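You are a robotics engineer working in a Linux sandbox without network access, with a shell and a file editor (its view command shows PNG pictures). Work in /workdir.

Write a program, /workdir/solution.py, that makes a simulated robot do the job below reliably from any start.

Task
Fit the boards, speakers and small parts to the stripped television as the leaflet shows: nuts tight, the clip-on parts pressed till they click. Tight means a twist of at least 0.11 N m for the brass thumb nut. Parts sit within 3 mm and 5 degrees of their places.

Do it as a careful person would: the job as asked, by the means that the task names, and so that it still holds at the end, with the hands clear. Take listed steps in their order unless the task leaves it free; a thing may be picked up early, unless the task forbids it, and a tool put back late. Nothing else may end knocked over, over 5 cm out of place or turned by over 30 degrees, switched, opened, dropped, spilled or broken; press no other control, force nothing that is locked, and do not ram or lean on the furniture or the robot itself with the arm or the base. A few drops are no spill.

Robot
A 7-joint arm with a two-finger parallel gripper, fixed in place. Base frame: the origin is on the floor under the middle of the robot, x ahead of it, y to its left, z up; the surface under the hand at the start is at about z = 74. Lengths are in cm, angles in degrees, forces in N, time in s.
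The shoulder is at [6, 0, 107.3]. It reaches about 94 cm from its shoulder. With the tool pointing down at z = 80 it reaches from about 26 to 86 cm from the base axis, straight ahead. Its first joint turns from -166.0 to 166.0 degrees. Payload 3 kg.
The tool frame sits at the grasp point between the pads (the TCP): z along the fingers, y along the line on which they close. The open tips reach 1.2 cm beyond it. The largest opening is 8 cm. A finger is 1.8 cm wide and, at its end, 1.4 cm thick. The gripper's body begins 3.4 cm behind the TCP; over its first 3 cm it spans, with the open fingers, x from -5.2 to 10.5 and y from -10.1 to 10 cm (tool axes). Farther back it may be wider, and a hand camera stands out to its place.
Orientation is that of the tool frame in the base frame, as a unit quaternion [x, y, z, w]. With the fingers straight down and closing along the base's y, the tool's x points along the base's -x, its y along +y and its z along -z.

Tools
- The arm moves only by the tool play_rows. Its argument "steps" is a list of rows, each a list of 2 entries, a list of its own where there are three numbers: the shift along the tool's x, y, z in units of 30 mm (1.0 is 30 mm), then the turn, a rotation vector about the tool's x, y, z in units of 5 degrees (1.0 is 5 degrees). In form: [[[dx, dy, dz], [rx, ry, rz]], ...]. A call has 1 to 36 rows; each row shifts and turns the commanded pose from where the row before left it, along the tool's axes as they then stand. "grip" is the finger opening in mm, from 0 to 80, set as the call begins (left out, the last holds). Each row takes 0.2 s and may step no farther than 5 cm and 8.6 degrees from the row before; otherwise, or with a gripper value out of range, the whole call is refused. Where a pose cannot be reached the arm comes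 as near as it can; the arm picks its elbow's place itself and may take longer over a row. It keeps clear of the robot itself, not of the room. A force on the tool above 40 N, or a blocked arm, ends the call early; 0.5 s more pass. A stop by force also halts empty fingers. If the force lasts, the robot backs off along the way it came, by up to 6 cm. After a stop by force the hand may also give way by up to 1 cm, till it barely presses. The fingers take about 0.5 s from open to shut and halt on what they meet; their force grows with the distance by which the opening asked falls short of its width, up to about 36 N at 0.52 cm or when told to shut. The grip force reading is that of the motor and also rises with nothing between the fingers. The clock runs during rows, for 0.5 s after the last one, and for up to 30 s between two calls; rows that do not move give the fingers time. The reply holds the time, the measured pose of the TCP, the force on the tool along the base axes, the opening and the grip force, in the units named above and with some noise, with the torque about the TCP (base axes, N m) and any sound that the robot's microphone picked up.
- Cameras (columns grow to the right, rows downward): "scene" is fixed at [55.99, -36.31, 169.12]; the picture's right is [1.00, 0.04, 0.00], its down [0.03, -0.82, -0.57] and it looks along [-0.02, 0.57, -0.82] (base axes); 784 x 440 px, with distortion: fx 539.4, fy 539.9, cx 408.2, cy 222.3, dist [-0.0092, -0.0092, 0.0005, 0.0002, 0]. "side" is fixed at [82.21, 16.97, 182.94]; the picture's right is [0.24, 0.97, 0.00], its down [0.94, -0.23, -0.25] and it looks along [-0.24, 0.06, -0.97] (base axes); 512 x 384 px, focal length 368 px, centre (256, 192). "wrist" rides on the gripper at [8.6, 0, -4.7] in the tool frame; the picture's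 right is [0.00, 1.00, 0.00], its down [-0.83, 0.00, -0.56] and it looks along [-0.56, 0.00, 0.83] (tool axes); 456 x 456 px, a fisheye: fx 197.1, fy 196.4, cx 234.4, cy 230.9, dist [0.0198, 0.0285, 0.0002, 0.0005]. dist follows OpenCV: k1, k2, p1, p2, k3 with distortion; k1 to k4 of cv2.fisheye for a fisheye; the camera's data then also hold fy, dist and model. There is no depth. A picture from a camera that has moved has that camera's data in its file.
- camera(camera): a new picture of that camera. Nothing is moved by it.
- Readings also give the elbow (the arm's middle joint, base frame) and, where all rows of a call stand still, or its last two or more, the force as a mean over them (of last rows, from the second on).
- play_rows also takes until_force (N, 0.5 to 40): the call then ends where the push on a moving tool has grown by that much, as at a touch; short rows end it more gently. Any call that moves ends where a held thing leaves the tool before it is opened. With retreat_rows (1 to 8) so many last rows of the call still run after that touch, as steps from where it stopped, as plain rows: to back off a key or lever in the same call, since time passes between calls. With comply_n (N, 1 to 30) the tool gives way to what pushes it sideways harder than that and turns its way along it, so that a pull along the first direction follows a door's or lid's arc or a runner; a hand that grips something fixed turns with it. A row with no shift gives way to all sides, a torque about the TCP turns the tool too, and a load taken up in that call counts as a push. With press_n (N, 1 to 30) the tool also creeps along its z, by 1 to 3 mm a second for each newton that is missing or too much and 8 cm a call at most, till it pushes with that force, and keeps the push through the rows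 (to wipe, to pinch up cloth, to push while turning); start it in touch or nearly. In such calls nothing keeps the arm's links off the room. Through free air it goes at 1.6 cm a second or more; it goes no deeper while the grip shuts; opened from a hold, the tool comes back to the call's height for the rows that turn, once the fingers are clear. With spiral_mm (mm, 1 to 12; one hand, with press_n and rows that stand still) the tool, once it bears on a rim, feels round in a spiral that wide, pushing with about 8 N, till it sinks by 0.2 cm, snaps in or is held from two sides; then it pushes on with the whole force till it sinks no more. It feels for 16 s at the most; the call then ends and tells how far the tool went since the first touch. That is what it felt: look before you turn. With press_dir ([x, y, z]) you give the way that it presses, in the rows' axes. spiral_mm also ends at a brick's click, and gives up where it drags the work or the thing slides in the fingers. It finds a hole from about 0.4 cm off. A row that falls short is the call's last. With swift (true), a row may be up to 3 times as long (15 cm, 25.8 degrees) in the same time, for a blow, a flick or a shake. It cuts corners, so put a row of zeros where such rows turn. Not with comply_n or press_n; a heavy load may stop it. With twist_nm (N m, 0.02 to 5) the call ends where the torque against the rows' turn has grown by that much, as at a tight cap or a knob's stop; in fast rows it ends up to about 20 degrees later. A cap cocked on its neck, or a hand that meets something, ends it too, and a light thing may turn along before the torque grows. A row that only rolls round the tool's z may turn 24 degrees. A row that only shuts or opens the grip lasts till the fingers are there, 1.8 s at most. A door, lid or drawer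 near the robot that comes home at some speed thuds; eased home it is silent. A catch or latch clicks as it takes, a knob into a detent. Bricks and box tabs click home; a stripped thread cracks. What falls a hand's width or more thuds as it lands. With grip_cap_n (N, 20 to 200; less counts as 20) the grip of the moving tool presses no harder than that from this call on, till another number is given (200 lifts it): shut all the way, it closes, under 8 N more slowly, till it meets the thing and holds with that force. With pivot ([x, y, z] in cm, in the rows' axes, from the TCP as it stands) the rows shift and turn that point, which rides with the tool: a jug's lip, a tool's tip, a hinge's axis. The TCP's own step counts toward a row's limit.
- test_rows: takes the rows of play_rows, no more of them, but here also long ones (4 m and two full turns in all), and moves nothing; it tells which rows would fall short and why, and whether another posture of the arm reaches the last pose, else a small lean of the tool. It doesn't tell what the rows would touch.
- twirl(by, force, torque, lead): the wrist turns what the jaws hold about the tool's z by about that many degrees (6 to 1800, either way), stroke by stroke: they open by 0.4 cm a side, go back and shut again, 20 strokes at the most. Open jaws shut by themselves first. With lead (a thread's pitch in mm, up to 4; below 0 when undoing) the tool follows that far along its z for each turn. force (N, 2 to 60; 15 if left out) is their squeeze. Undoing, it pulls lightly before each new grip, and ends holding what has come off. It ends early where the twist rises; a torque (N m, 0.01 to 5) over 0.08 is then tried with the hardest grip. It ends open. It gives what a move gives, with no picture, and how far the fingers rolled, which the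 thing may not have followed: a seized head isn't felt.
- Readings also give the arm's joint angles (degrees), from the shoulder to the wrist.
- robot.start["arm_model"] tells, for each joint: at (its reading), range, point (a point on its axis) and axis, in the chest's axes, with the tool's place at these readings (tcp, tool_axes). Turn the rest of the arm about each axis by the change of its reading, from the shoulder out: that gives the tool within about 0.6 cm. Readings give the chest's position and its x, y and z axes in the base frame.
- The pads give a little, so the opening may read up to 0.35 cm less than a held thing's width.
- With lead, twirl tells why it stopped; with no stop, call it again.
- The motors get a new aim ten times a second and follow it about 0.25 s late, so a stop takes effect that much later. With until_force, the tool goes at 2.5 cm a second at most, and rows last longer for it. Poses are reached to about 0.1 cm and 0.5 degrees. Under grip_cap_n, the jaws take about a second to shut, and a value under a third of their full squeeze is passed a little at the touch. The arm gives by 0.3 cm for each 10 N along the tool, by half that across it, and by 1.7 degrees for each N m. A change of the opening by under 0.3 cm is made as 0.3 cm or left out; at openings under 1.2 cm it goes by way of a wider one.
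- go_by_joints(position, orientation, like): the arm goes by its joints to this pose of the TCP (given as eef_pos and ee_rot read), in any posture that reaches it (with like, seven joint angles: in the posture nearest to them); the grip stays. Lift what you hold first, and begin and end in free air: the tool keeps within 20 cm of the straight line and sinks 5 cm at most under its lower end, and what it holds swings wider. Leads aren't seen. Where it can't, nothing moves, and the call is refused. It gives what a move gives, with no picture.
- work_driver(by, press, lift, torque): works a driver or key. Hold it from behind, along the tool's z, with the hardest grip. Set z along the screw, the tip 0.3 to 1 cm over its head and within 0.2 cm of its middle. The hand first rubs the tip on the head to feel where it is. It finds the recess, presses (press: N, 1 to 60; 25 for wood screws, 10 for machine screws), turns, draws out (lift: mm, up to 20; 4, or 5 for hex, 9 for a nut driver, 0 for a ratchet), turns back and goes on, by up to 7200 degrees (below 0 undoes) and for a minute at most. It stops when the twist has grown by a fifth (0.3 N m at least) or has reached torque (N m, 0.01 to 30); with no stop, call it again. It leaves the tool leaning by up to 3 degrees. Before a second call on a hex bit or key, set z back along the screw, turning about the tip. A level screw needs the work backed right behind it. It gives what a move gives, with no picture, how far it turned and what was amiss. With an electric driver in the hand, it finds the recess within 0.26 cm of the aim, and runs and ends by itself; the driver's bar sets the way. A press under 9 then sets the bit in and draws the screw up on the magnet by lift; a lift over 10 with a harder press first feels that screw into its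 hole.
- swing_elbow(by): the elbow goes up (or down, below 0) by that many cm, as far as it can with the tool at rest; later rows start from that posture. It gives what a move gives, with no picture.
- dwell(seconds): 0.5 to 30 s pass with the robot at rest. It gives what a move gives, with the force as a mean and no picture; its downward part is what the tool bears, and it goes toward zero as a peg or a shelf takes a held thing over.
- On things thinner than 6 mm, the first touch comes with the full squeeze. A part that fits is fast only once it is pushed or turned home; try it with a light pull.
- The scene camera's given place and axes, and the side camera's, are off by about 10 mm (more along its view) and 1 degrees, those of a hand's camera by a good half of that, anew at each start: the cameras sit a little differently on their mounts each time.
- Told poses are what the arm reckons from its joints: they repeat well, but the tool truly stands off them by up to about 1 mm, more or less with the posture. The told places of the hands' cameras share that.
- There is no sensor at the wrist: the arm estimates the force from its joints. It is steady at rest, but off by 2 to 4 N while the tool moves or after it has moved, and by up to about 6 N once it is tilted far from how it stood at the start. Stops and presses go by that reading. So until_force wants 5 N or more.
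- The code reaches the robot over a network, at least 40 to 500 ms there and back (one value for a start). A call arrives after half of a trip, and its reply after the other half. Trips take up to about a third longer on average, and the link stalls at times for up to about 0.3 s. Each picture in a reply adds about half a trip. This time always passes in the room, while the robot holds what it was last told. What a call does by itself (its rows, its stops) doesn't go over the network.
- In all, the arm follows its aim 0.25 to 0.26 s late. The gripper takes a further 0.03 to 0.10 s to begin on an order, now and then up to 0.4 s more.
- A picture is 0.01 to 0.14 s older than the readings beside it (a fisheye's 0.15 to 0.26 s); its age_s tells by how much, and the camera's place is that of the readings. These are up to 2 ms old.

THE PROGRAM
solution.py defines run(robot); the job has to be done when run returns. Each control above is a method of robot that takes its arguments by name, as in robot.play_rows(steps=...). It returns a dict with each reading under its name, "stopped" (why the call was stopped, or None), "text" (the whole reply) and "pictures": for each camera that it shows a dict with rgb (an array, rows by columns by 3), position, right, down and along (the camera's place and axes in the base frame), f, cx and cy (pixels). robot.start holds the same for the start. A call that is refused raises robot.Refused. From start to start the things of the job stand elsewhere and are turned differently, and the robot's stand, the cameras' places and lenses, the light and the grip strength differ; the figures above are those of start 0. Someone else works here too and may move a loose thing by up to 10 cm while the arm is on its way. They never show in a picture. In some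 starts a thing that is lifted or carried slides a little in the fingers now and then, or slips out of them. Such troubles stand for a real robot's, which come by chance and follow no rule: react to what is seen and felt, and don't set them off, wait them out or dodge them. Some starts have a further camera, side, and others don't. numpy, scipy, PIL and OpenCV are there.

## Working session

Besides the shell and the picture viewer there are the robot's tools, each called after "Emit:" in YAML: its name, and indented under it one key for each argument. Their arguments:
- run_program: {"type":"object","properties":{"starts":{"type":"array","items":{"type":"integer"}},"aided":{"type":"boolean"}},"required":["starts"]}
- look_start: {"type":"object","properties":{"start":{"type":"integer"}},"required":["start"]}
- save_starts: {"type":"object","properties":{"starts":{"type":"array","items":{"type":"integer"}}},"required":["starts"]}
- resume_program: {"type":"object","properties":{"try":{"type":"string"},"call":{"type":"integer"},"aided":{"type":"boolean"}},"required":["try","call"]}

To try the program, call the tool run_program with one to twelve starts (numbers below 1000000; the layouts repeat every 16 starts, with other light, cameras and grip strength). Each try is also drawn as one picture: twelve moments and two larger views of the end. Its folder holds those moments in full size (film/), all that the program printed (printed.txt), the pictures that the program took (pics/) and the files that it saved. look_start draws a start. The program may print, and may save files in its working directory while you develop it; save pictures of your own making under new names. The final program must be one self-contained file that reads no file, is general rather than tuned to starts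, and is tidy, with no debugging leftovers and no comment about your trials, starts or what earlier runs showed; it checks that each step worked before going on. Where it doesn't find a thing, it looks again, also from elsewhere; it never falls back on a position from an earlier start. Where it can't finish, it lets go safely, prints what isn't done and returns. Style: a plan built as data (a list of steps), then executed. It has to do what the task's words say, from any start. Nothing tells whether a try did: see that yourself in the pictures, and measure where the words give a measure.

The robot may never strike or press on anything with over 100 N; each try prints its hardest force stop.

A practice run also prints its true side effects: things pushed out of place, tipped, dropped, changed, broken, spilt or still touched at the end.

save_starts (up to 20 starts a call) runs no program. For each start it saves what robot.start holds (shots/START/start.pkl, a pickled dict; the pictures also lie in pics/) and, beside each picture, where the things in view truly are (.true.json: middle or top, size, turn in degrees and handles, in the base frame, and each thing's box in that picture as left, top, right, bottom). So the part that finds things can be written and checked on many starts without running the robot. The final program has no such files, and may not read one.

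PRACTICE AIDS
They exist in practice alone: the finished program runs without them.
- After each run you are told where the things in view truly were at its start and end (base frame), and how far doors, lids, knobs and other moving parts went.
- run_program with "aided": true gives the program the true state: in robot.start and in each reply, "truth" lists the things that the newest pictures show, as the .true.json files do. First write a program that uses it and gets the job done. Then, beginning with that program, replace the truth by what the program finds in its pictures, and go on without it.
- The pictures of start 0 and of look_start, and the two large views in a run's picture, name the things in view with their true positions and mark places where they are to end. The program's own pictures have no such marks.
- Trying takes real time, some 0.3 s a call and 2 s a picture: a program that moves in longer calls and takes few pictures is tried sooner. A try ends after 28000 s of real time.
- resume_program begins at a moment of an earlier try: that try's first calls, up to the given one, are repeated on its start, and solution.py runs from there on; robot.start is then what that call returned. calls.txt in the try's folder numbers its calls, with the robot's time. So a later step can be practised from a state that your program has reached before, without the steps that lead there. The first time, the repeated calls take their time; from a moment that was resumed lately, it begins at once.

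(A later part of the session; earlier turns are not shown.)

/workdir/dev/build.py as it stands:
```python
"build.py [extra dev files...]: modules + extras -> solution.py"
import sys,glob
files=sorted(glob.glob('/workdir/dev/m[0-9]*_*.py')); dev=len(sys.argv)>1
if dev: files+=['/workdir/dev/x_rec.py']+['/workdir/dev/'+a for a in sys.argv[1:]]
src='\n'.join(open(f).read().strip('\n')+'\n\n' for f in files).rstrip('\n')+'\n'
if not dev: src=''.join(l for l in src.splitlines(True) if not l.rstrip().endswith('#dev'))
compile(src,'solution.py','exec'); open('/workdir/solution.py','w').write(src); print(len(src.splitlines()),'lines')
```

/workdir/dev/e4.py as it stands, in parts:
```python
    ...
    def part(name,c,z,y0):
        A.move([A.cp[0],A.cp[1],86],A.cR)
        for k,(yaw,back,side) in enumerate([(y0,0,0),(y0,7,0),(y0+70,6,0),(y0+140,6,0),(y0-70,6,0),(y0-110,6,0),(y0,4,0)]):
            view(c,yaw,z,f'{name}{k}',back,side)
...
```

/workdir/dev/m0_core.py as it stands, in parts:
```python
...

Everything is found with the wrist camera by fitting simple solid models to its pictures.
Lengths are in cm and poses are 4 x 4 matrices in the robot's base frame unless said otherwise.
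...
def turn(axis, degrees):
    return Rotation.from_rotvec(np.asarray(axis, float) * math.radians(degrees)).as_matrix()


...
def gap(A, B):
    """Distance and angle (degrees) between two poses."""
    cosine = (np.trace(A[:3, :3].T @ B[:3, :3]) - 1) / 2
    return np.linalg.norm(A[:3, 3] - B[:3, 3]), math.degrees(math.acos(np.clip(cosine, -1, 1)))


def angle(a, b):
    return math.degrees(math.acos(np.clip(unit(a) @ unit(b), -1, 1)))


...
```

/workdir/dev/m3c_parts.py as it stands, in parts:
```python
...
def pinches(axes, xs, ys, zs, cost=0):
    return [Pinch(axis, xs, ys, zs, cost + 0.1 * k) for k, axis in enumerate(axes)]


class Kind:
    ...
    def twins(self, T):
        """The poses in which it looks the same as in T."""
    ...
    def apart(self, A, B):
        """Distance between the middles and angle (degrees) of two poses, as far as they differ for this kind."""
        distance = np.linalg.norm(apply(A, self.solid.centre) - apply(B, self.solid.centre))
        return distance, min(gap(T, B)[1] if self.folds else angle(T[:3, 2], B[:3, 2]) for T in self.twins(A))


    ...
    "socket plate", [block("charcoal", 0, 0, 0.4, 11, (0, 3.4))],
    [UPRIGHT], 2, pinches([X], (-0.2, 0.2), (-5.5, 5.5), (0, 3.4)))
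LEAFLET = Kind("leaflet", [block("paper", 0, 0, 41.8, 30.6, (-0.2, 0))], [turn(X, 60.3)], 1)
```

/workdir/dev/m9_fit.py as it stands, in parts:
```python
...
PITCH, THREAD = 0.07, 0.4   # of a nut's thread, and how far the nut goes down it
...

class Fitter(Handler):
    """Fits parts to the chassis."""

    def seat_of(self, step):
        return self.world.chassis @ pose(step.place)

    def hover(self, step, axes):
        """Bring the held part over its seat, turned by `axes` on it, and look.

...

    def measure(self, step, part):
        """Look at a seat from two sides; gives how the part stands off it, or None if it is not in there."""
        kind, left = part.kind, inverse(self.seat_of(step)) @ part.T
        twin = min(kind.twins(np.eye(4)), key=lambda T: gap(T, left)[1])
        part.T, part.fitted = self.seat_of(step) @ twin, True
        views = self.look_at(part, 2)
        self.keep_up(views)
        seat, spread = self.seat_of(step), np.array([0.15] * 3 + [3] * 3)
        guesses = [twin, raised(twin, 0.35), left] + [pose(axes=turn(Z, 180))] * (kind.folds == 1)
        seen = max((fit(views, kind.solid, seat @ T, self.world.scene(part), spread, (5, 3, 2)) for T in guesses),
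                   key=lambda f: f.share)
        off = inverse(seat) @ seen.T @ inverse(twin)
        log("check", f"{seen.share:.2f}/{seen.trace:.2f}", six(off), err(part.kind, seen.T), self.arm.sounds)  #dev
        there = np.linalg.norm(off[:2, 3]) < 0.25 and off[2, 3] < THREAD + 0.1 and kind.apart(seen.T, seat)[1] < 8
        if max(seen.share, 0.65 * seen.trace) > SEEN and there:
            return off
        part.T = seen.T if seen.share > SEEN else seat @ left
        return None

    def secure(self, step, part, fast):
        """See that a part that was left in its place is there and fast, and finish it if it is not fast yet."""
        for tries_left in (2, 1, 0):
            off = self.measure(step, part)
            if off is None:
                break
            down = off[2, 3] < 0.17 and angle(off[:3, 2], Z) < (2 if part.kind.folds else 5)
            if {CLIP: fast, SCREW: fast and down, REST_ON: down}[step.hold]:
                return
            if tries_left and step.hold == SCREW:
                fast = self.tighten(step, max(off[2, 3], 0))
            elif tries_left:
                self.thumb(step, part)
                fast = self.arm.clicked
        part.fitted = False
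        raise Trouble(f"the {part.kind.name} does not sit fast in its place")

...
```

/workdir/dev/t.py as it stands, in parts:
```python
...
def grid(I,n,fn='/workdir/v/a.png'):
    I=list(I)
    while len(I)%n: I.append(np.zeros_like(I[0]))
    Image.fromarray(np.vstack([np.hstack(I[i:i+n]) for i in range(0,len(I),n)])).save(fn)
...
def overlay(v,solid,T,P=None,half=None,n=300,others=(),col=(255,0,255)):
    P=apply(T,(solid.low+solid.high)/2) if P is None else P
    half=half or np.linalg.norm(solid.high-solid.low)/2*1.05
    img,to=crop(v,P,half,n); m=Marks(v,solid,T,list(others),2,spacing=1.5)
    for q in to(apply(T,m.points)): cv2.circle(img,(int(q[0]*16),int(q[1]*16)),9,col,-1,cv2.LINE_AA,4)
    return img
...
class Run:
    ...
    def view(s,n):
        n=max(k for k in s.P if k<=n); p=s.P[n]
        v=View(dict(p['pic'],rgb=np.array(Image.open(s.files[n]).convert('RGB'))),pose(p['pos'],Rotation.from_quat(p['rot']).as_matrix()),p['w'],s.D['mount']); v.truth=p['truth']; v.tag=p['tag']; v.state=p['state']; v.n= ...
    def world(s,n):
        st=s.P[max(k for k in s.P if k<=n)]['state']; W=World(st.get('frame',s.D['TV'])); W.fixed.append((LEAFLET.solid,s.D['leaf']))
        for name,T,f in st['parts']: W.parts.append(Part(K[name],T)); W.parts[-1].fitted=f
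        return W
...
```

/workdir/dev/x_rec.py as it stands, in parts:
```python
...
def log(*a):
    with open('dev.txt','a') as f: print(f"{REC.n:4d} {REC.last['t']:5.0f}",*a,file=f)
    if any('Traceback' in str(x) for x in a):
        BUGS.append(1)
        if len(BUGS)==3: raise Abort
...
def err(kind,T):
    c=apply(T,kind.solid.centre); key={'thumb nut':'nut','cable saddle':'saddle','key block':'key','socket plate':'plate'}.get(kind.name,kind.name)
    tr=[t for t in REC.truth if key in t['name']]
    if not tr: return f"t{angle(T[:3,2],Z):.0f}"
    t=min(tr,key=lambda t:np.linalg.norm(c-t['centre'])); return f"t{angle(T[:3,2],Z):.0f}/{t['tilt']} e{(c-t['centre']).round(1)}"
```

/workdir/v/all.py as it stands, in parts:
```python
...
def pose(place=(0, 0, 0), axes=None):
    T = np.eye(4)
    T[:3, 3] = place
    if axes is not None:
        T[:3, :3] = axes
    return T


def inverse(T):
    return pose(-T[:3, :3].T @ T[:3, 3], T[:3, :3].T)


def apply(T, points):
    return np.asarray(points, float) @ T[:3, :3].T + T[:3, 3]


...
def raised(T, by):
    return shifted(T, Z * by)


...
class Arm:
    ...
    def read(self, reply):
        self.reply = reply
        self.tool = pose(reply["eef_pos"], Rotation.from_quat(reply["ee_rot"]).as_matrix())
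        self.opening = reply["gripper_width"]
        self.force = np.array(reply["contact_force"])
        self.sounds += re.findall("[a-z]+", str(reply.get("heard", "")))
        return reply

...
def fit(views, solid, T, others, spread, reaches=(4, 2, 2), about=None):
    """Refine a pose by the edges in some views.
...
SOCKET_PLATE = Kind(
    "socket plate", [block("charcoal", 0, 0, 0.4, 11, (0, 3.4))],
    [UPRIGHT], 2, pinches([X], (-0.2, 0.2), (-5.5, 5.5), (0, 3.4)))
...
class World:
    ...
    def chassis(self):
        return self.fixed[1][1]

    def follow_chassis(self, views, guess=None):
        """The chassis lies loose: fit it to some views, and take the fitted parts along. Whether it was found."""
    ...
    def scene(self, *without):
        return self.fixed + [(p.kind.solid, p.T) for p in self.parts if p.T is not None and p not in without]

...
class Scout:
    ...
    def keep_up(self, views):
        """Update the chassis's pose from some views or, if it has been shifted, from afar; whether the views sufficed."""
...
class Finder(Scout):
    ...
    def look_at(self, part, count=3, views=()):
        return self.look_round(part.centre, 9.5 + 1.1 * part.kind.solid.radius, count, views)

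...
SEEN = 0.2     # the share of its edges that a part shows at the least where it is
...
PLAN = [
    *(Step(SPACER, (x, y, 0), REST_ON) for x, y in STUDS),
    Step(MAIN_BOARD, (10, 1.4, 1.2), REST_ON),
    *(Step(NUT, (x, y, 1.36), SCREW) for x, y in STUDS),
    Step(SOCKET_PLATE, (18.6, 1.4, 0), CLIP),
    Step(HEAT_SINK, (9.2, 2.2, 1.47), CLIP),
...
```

```bash
cd /workdir; export OMP_NUM_THREADS=1 OPENBLAS_NUM_THREADS=1; cat dev/lg.py; sed -n 1,60p runs/028_start113/dev.txt | cut -c1-220; cat dev/e17.py
```

```text
"lg.py run [from step [to step]] : compact dev log"
import sys,re,glob
for d in sorted(glob.glob('/workdir/runs/'+sys.argv[1])):
    s=open(d+'/dev.txt').read()
    s=re.sub(r'\n(eef_pos|ee_rot|contact_force|mean force|moment|gripper_width|finger_force|joint angles|elbow|chest \w+):.*','',s)
    s=re.sub(r'\n(fingers rolled|strokes|stopped|sound\w*)',r' \1',s)
    s=re.sub(r'"joints allow[^\]]*\],? ?','',s); s=re.sub(r"'stopped in row \d+': (\"[^\"]*\"|'[^']*'),? ?",'',s); s=re.sub(r"'mean force': \[[^\]]*\],? ?",'',s)
    s=s.replace(": the force on the tool changed by as much as was asked; the commanded pose now lies on the row's line, as far along as the tool got",'').replace('stopped in row','stop').replace('{}','').replace('the twist at the wrist rose to the torque asked for','TORQUE')
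    s=s.replace(': it sank and bears again, or is held from two sides; the commanded pose is now the measured one',' SANK').replace("'the tool went since the first touch':",'went').replace("{'spiral_mm': 3}",'sp'); s=re.sub(r"'stops so far': '[^']*',? ?",'',s).replace('{}','')
    s=re.sub(r': the (twist|torque)[^{(\n]*',' TW ',s)
    s=re.sub(r' +',' ',s).replace('[ ','[').replace(' ]',']').replace('-0. ','0 ').replace('0. ','0 ').replace(' 0.',' .').replace('-0.','-.').replace('[0.','[.')
    a=int(sys.argv[2]) if len(sys.argv)>2 else 0; b=int(sys.argv[3]) if len(sys.argv)>3 else 99; k=-1; pat=sys.argv[4] if len(sys.argv)>4 else ''
    print('#',d.split('/')[-1])
    for l in s.splitlines():
        m=re.match(r' ?\d+ \d+ == (\d+)',l)
        if m: k=int(m[1])
        if a<=k<=b and (m or re.search(pat,l)): print(l.strip()[:300])
  28    45 calibrated [np.float64(0.54), np.float64(0.54), np.float64(0.54), np.float64(0.54)] [ 0.31  0.03 -0.  ] [-0.35  0.43 -0.46]
  36    70 == 9
  42   107 identify socket plate 0.91/0.39/0.91 t10
  44   114 pick axX o1.6 G[ 0.  -0.   2.5] sl0 tilt10 c-0.01 share 0.63 moved [-0.    0.13 -0.  ]
  48   121 shut 0.35 for 0.4 [-0.05 -0.29 -0.15  0.6  -0.4  -0.  ] 38.9
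  49   122 hold 1.8 0.0
  51   126 hold 1.8 0.0
  51   126 held 0.81>0.81 [ 0.07 -0.1  -0.02 -0.3   0.5   0.2 ] t1
  51   126 tv 0.60 [-0.   -0.02  0.01] [ 0.02 -0.03  0.1 ]
  54   130 over [ 0.06 -0.05  2.08] 1.73
  55   131 down [ 0.04 -0.04  1.9 ] F[1. 0. 1.] w0.35 stopped in row 3: the force on the tool changed by as much as was asked; the commanded pose now lies on the row's line, as far along as the tool got {"joints allow a 
  56   136 spiral [ 0.06 -0.02  0.44] F[ 1. -1.  1.] w0.35 stopped in row 10: it sank and bears again, or is held from two sides; the commanded pose is now the measured one {'mean force': [0.68, -0.25, 2.75], "joints all
  57   141 spiral [-0.09  0.    0.42] F[-1.  0.  1.] w0.35 stopped in row 10: it sank and bears again, or is held from two sides; the commanded pose is now the measured one {'mean force': [0.0, -0.36, 8.04], "joints allo
  58   144 press 12 [ 61.77 -15.48  79.54] F[-6.  1. 13.] w0.35  {'mean force': [-5.74, 1.69, 11.19], "joints allow a turn about the tool's z of": [170.0, -230.0]}
  59   146 press 18 [ 61.76 -15.5   79.44] F[-8.  3. 17.] w0.35  {'mean force': [-8.88, 2.98, 17.26], "joints allow a turn about the tool's z of": [170.0, -230.0], 'heard': 'snap'}
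  61   150 open [ 0.  -0.6 -0.1] ['snap']
  66   158 tv 0.44 [-0.04  0.05 -0.01] [-0.03 -0.06  0.1 ]
  66   158 check 0.52/0.61 [ 0.08 -0.02  0.73 -3.4   1.4   1.3 ] t4 ['snap']
  66   158 trouble the socket plate does not sit fast in its place 8.0
  73   170 identify socket plate 1.27/0.60/1.27 t0
  75   175 pick axX o1.6 G[ 0.  -0.   2.5] sl0 tilt0 c-0.16 share 0.73 moved [-0.04 -0.07  0.03]
  79   181 shut 0.35 for 0.4 [-0.01  0.04 -0.06 -0.    0.3  -0.  ] 39.1
  80   182 stuck 0.4031128874149267 F[  0.   0. -10.] w0.35 stopped in row 4: the force on the tool changed by as much as was asked; the commanded pose now lies on the row's line, as far along as the tool got {"joints al
  82   186 open [ 0.2 -1.  -0.1] ['snap']
  87   194 tv 0.45 [ 0.04 -0.05 -0.02] [ 0.02 -0.03  0.1 ]
  87   194 check 0.53/0.63 [ 0.06  0.66  0.66  3.7   1.5  -0.5 ] t4 ['snap']
  87   194 trouble the socket plate does not sit fast in its place 8.0
  94   206 identify socket plate 1.06/0.43/1.06 t1
  96   211 pick axX o1.6 G[ 0.  -0.   2.5] sl0 tilt1 c-0.12 share 0.75 moved [ 0.02 -0.07 -0.01]
 100   217 shut 0.35 for 0.4 [-0.03  0.02 -0.   -0.3   0.1  -0.2 ] 38.8
 101   219 hold 1.95 0.07
 101   219 trouble the socket plate has slid down between the fingers 0.28
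 104   223 held 0.13>0.42 [-0.   -0.06  0.5   0.1  -1.    0.2 ] t2
 109   232 set down -0.04 [-1.3 -2.6 -0.8]
 110   233 open [ 1.4 -0.8  1.3] ['snap']
 117   248 identify socket plate 1.17/0.52/1.17 t1
 127   269 identify socket plate 1.19/0.54/1.19 t1
 133   281 identify socket plate 0.33/0.25/0.33 t4
 153   318 identify socket plate 1.19/0.53/1.19 t1
 159   330 identify socket plate -0.39/0.09/-0.39 t10
 165   342 identify socket plate -0.30/0.05/-0.30 t13
 171   354 identify socket plate 0.59/0.56/0.59 t0
 173   358 pick axX o1.6 G[ 0.  -0.   2.5] sl0 tilt1 c-0.14 share 0.71 moved [-0.04 -0.06 -0.04]
 177   364 shut 0.35 for 0.4 [ 0.01  0.06 -0.02 -0.2  -0.5  -0.  ] 39.3
 178   366 stuck 1.3924798023669953 F[ -0.   1. -10.] w0.35 stopped in row 5: the force on the tool changed by as much as was asked; the commanded pose now lies on the row's line, as far along as the tool got {"joints al
 180   369 open [ 0.5 -1.7  0. ] ['snap']
 185   377 tv 0.46 [ 0.04 -0.2  -0.03] [ 0.22 -0.02  0.2 ]
 185   377 check 0.47/0.56 [ 0.1   0.01  0.87 -3.3   1.4   1.3 ] t4 ['snap']
 185   377 trouble the socket plate does not sit fast in its place 8.0
 192   389 identify socket plate 1.19/0.54/1.19 t1
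 202   408 identify socket plate 1.28/0.63/1.28 t0
 208   422 identify socket plate -0.49/0.02/-0.49 t12
 228   460 identify socket plate 1.21/0.56/1.21 t0
 234   472 identify socket plate -0.47/0.08/-0.47 t26
 241   486 identify socket plate -0.37/0.05/-0.37 t10
 247   501 identify socket plate 0.03/0.00/0.03 t15
 249   504 pick axX o1.6 G[ 0.  -0.   2.5] sl0 tilt0 c-0.15 share 0.74 moved [-0.01 -0.01  0.02]
 253   510 shut 0.35 for 0.4 [ 0.02  0.04 -0.03  0.2  -0.1  -0.1 ] 38.9
 254   511 stuck 0.5024937810560443 F[  1.   1. -10.] w0.35 stopped in row 4: the force on the tool changed by as much as was asked; the commanded pose now lies on the row's line, as far along as the tool got {"joints al
 256   514 open [0.5 0.2 2.1] ['snap']
def run(robot):
    R=Recorder(robot); S=R.S=Fitter(R); arm=S.arm
    V=S.get_bearings()+S.survey(); S.enter([s.kind for s in PLAN],V); W=S.world; R.tag=9; log('==',9)
    try:
        S.carry_out(PLAN[9]); log('DONE')
    except Exception: log(traceback.format_exc())
    R.save()
```

```bash
cd /workdir; export OMP_NUM_THREADS=1 OPENBLAS_NUM_THREADS=1; cat > dev/c_q.py <<'E'
exec(open('/workdir/dev/t.py').read())
def six(D): return np.r_[D[:3,3].round(2),Rotation.from_matrix(D[:3,:3]).as_rotvec(degrees=True).round(1)]
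R=Run('028_start113'); print(sorted(R.P))
W=R.world(66); step=PLAN[9]
p=[p for p in W.parts if p.kind is SOCKET_PLATE][0]
for ns in ((64,66),(64,66,69,71),(64,66,71,73),(85,87),(183,185)):
    V=[R.view(n) for n in ns]; W=R.world(ns[1]); p=[p for p in W.parts if p.kind is SOCKET_PLATE][0]; W.follow_chassis(V); seat=W.chassis@pose(step.place); sc=W.scene(p)
    print(ns,[apply(inverse(seat),v.eye).round(1) for v in V])
    for G in (p.T,raised(p.T,.35)):
        f=fit(V,p.kind.solid,G,sc,np.array([.15]*3+[3]*3),(5,3,2)); print(' free',round(f.share,2),round(f.trace,2),six(inverse(p.T)@f.T))
    for d in (0,.3):
        f=fit(V,p.kind.solid,raised(p.T,d),sc,np.array([.03,.03,.003,.05,.05,.3]),(3,2)); print(' tight',d,round(f.share,2),round(f.trace,2),six(inverse(p.T)@f.T))
V=[R.view(n) for n in (64,66)]; W=R.world(66); p=[p for p in W.parts if p.kind is SOCKET_PLATE][0]
grid([overlay(v,p.kind.solid,p.T,others=W.scene(p),n=450) for v in V],2)
E
python dev/c_q.py
```

```text
[2, 4, 6, 8, 10, 12, 14, 16, 18, 20, 22, 24, 30, 32, 34, 36, 38, 40, 42, 44, 51, 64, 66, 69, 71, 73, 75, 85, 87, 90, 92, 94, 96, 104, 113, 115, 117, 119, 121, 123, 125, 127, 129, 131, 133, 135, 137, 139, 141, 143, 145, 147, 149, 151, 153, 155, 157, 159, 161, 163, 165, 167, 169, 171, 173, 183, 185, 188, 190, 192, 194, 196, 198, 200, 202, 204, 206, 208, 210, 212, 214, 216, 218, 220, 222, 224, 226, 228, 230, 232, 234, 236, 238, 241, 243, 245, 247, 249, 259, 261, 264, 266, 268, 270, 272, 274, 276, 278, 280, 282, 284, 286, 288, 290, 292, 294, 296, 298, 300, 302, 304, 306, 308, 310, 312, 314, 317, 319, 321, 323, 325, 335, 337, 340, 342, 344, 346, 348, 350, 352, 354, 356, 358, 360, 362, 364, 366, 368, 370, 372, 374, 376, 378, 380, 382, 384, 386, 388, 390, 392, 394, 396, 398, 400, 410, 412, 415, 417, 419, 421,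 423, 425, 427, 429, 431, 433, 435, 437, 439, 441, 443, 445, 447, 449, 451, 453, 455, 457, 459, 461, 463, 466, 468, 470, 472, 474, 476, 486, 488]
(64, 66) [array([ 2.5, -8.1, 15.6]), array([ 2.7, 10.8, 13.5])]
 free 0.52 0.61 [ 0.08 -0.02  0.73 -3.4   1.4   1.3 ]
 free 0.51 0.6 [ 0.09 -0.02  0.8  -3.7   1.5   1.3 ]
 tight 0 0.41 0.48 [ 0.02  0.02 -0.   -0.    0.    0.1 ]
 tight 0.3 0.45 0.52 [ 0.03  0.04  0.3  -0.    0.    0.5 ]
(64, 66, 69, 71) [array([ 2.5, -8.1, 15.6]), array([ 2.7, 10.8, 13.5]), array([ 2.7, 10.9, 14.2]), array([ 8.1, -7.6, 14.2])]
 free 0.56 0.66 [-0.08 -0.01 -0.07  0.1   0.3   0.1 ]
 free 0.56 0.66 [-0.08 -0.01 -0.07  0.1   0.3   0.1 ]
 tight 0 0.54 0.64 [-0.05 -0.01 -0.    0.    0.1   0.2 ]
 tight 0.3 0.38 0.44 [ 0.02  0.03  0.3  -0.    0.1   0.3 ]
(64, 66, 71, 73) [array([ 2.5, -8.1, 15.6]), array([ 2.7, 10.9, 13.5]), array([ 8.1, -7.6, 14.2]), array([-10.5,  -3. ,  14.3])]
 free 0.55 0.65 [-0.04 -0.03  0.02 -0.    0.7   0.1 ]
 free 0.55 0.65 [-0.04 -0.03  0.02 -0.    0.7   0.1 ]
 tight 0 0.53 0.63 [-0.   -0.03  0.01 -0.    0.    0.  ]
 tight 0.3 0.34 0.41 [ 0.07 -0.04  0.3   0.    0.    0.7 ]
(85, 87) [array([ 2.5, -8.2, 15.6]), array([ 2.6, 10.8, 13.4])]
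 free 0.53 0.63 [ 0.05  0.65  0.66  3.7   1.5  -0.5 ]
 free 0.53 0.63 [ 0.11  0.27  0.9  -1.    1.6   0.6 ]
 tight 0 0.45 0.52 [ 0.01  0.02 -0.   -0.    0.   -0.3 ]
 tight 0.3 0.48 0.57 [ 0.04  0.05  0.3  -0.    0.    0.4 ]
(183, 185) [array([ 2.2, -8.3, 15.6]), array([ 2.3, 10.8, 13.4])]
 free 0.42 0.5 [ 0.    0.45  0.46  3.1   1.   -0.4 ]
 free 0.46 0.55 [ 0.11  0.04  0.97 -3.5   1.6   1.3 ]
 tight 0 0.41 0.49 [-0.06 -0.01 -0.    0.    0.    0.1 ]
 tight 0.3 0.39 0.47 [ 0.01  0.03  0.3  -0.    0.    0.3 ]
```

View /workdir/v/a.png

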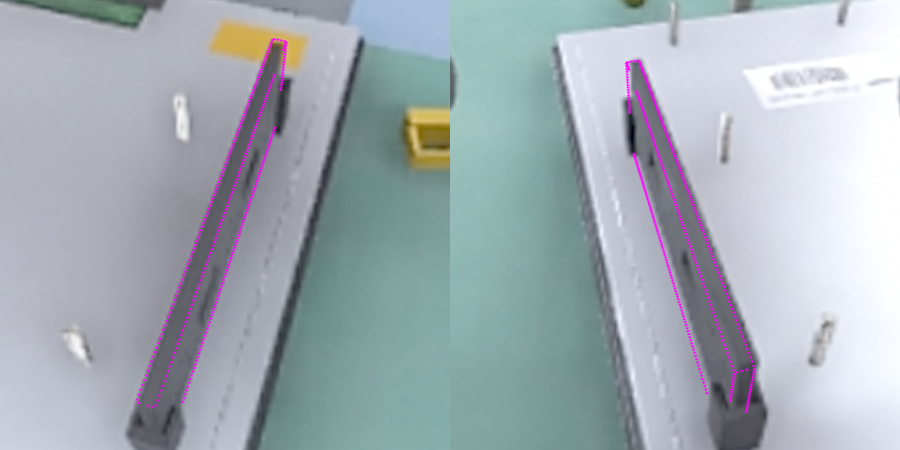

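```bash
cd /workdir; export OMP_NUM_THREADS=1 OPENBLAS_NUM_THREADS=1; cp dev/m*.py dev/bak/; python - <<'E'
import re
p='dev/m9_fit.py'; s=open(p).read()
a=s.index('    def measure(self'); b=s.index('    def secure(self')
s=s[:a]+'''    def measure(self, step, part):
        """Look at a seat from two sides, and from two more unless the part is plainly down in it.

        Gives how the part stands off its seat, or None if it is not in there.
        """
        kind, left = part.kind, inverse(self.seat_of(step)) @ part.T
        twin = min(kind.twins(np.eye(4)), key=lambda T: gap(T, left)[1])
        part.T, part.fitted = self.seat_of(step) @ twin, True
        guesses = [twin, raised(twin, 0.35), left] + [pose(axes=turn(Z, 180))] * (kind.folds == 1)
        views, spread = [], np.array([0.15] * 3 + [3] * 3)
        for count in (2, 4):
            views = self.look_at(part, count, views)
            self.keep_up(views)
            seat, scene = self.seat_of(step), self.world.scene(part)
            seen = max((fit(views, kind.solid, seat @ T, scene, spread, (5, 3, 2)) for T in guesses), key=lambda f: f.share)
            off = inverse(seat) @ seen.T @ inverse(twin)
            log("check", count, f"{seen.share:.2f}/{seen.trace:.2f}", six(off), err(part.kind, seen.T), self.arm.sounds)  #dev
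            near = np.linalg.norm(off[:2, 3]) < 0.25 and off[2, 3] < THREAD + 0.1 and kind.apart(seen.T, seat)[1] < 8
            there = near and max(seen.share, 0.65 * seen.trace) > SEEN
            if there and is_down(kind, off):
                break
        if there:
            return off
        part.T = seen.T if seen.share > SEEN else seat @ left
        return None

'''+s[b:]
s=s.replace('''            down = off[2, 3] < 0.17 and angle(off[:3, 2], Z) < (2 if part.kind.folds else 5)
''','''            down = is_down(part.kind, off)
''')
s=s.replace('''class Fitter(Handler):''','''def is_down(kind, off):
    """Whether a part that stands off its seat by some pose is down and level, as far as pictures can tell."""
    return off[2, 3] < 0.17 and angle(off[:3, 2], Z) < (2 if kind.folds else 5)


class Fitter(Handler):''')
open(p,'w').write(s)
p='dev/m3c_parts.py'; s=open(p).read()
s=s.replace("pinches([X], (-0.2, 0.2), (-5.5, 5.5), (0, 3.4)))","pinches([X], (-0.2, 0.2), (-5.5, 5.5), (0, 3.4)), sure=1.0)")
open(p,'w').write(s)
p='dev/m0_core.py'; s=open(p).read()
s=s.replace("Everything is found with the wrist camera by fitting simple solid models to its pictures.","The scene camera tells roughly where the television is; all else is found by fitting simple solid models\nto the pictures of the wrist camera.")
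open(p,'w').write(s)
E
python dev/build.py e15.py
```

```text
2229 lines
```

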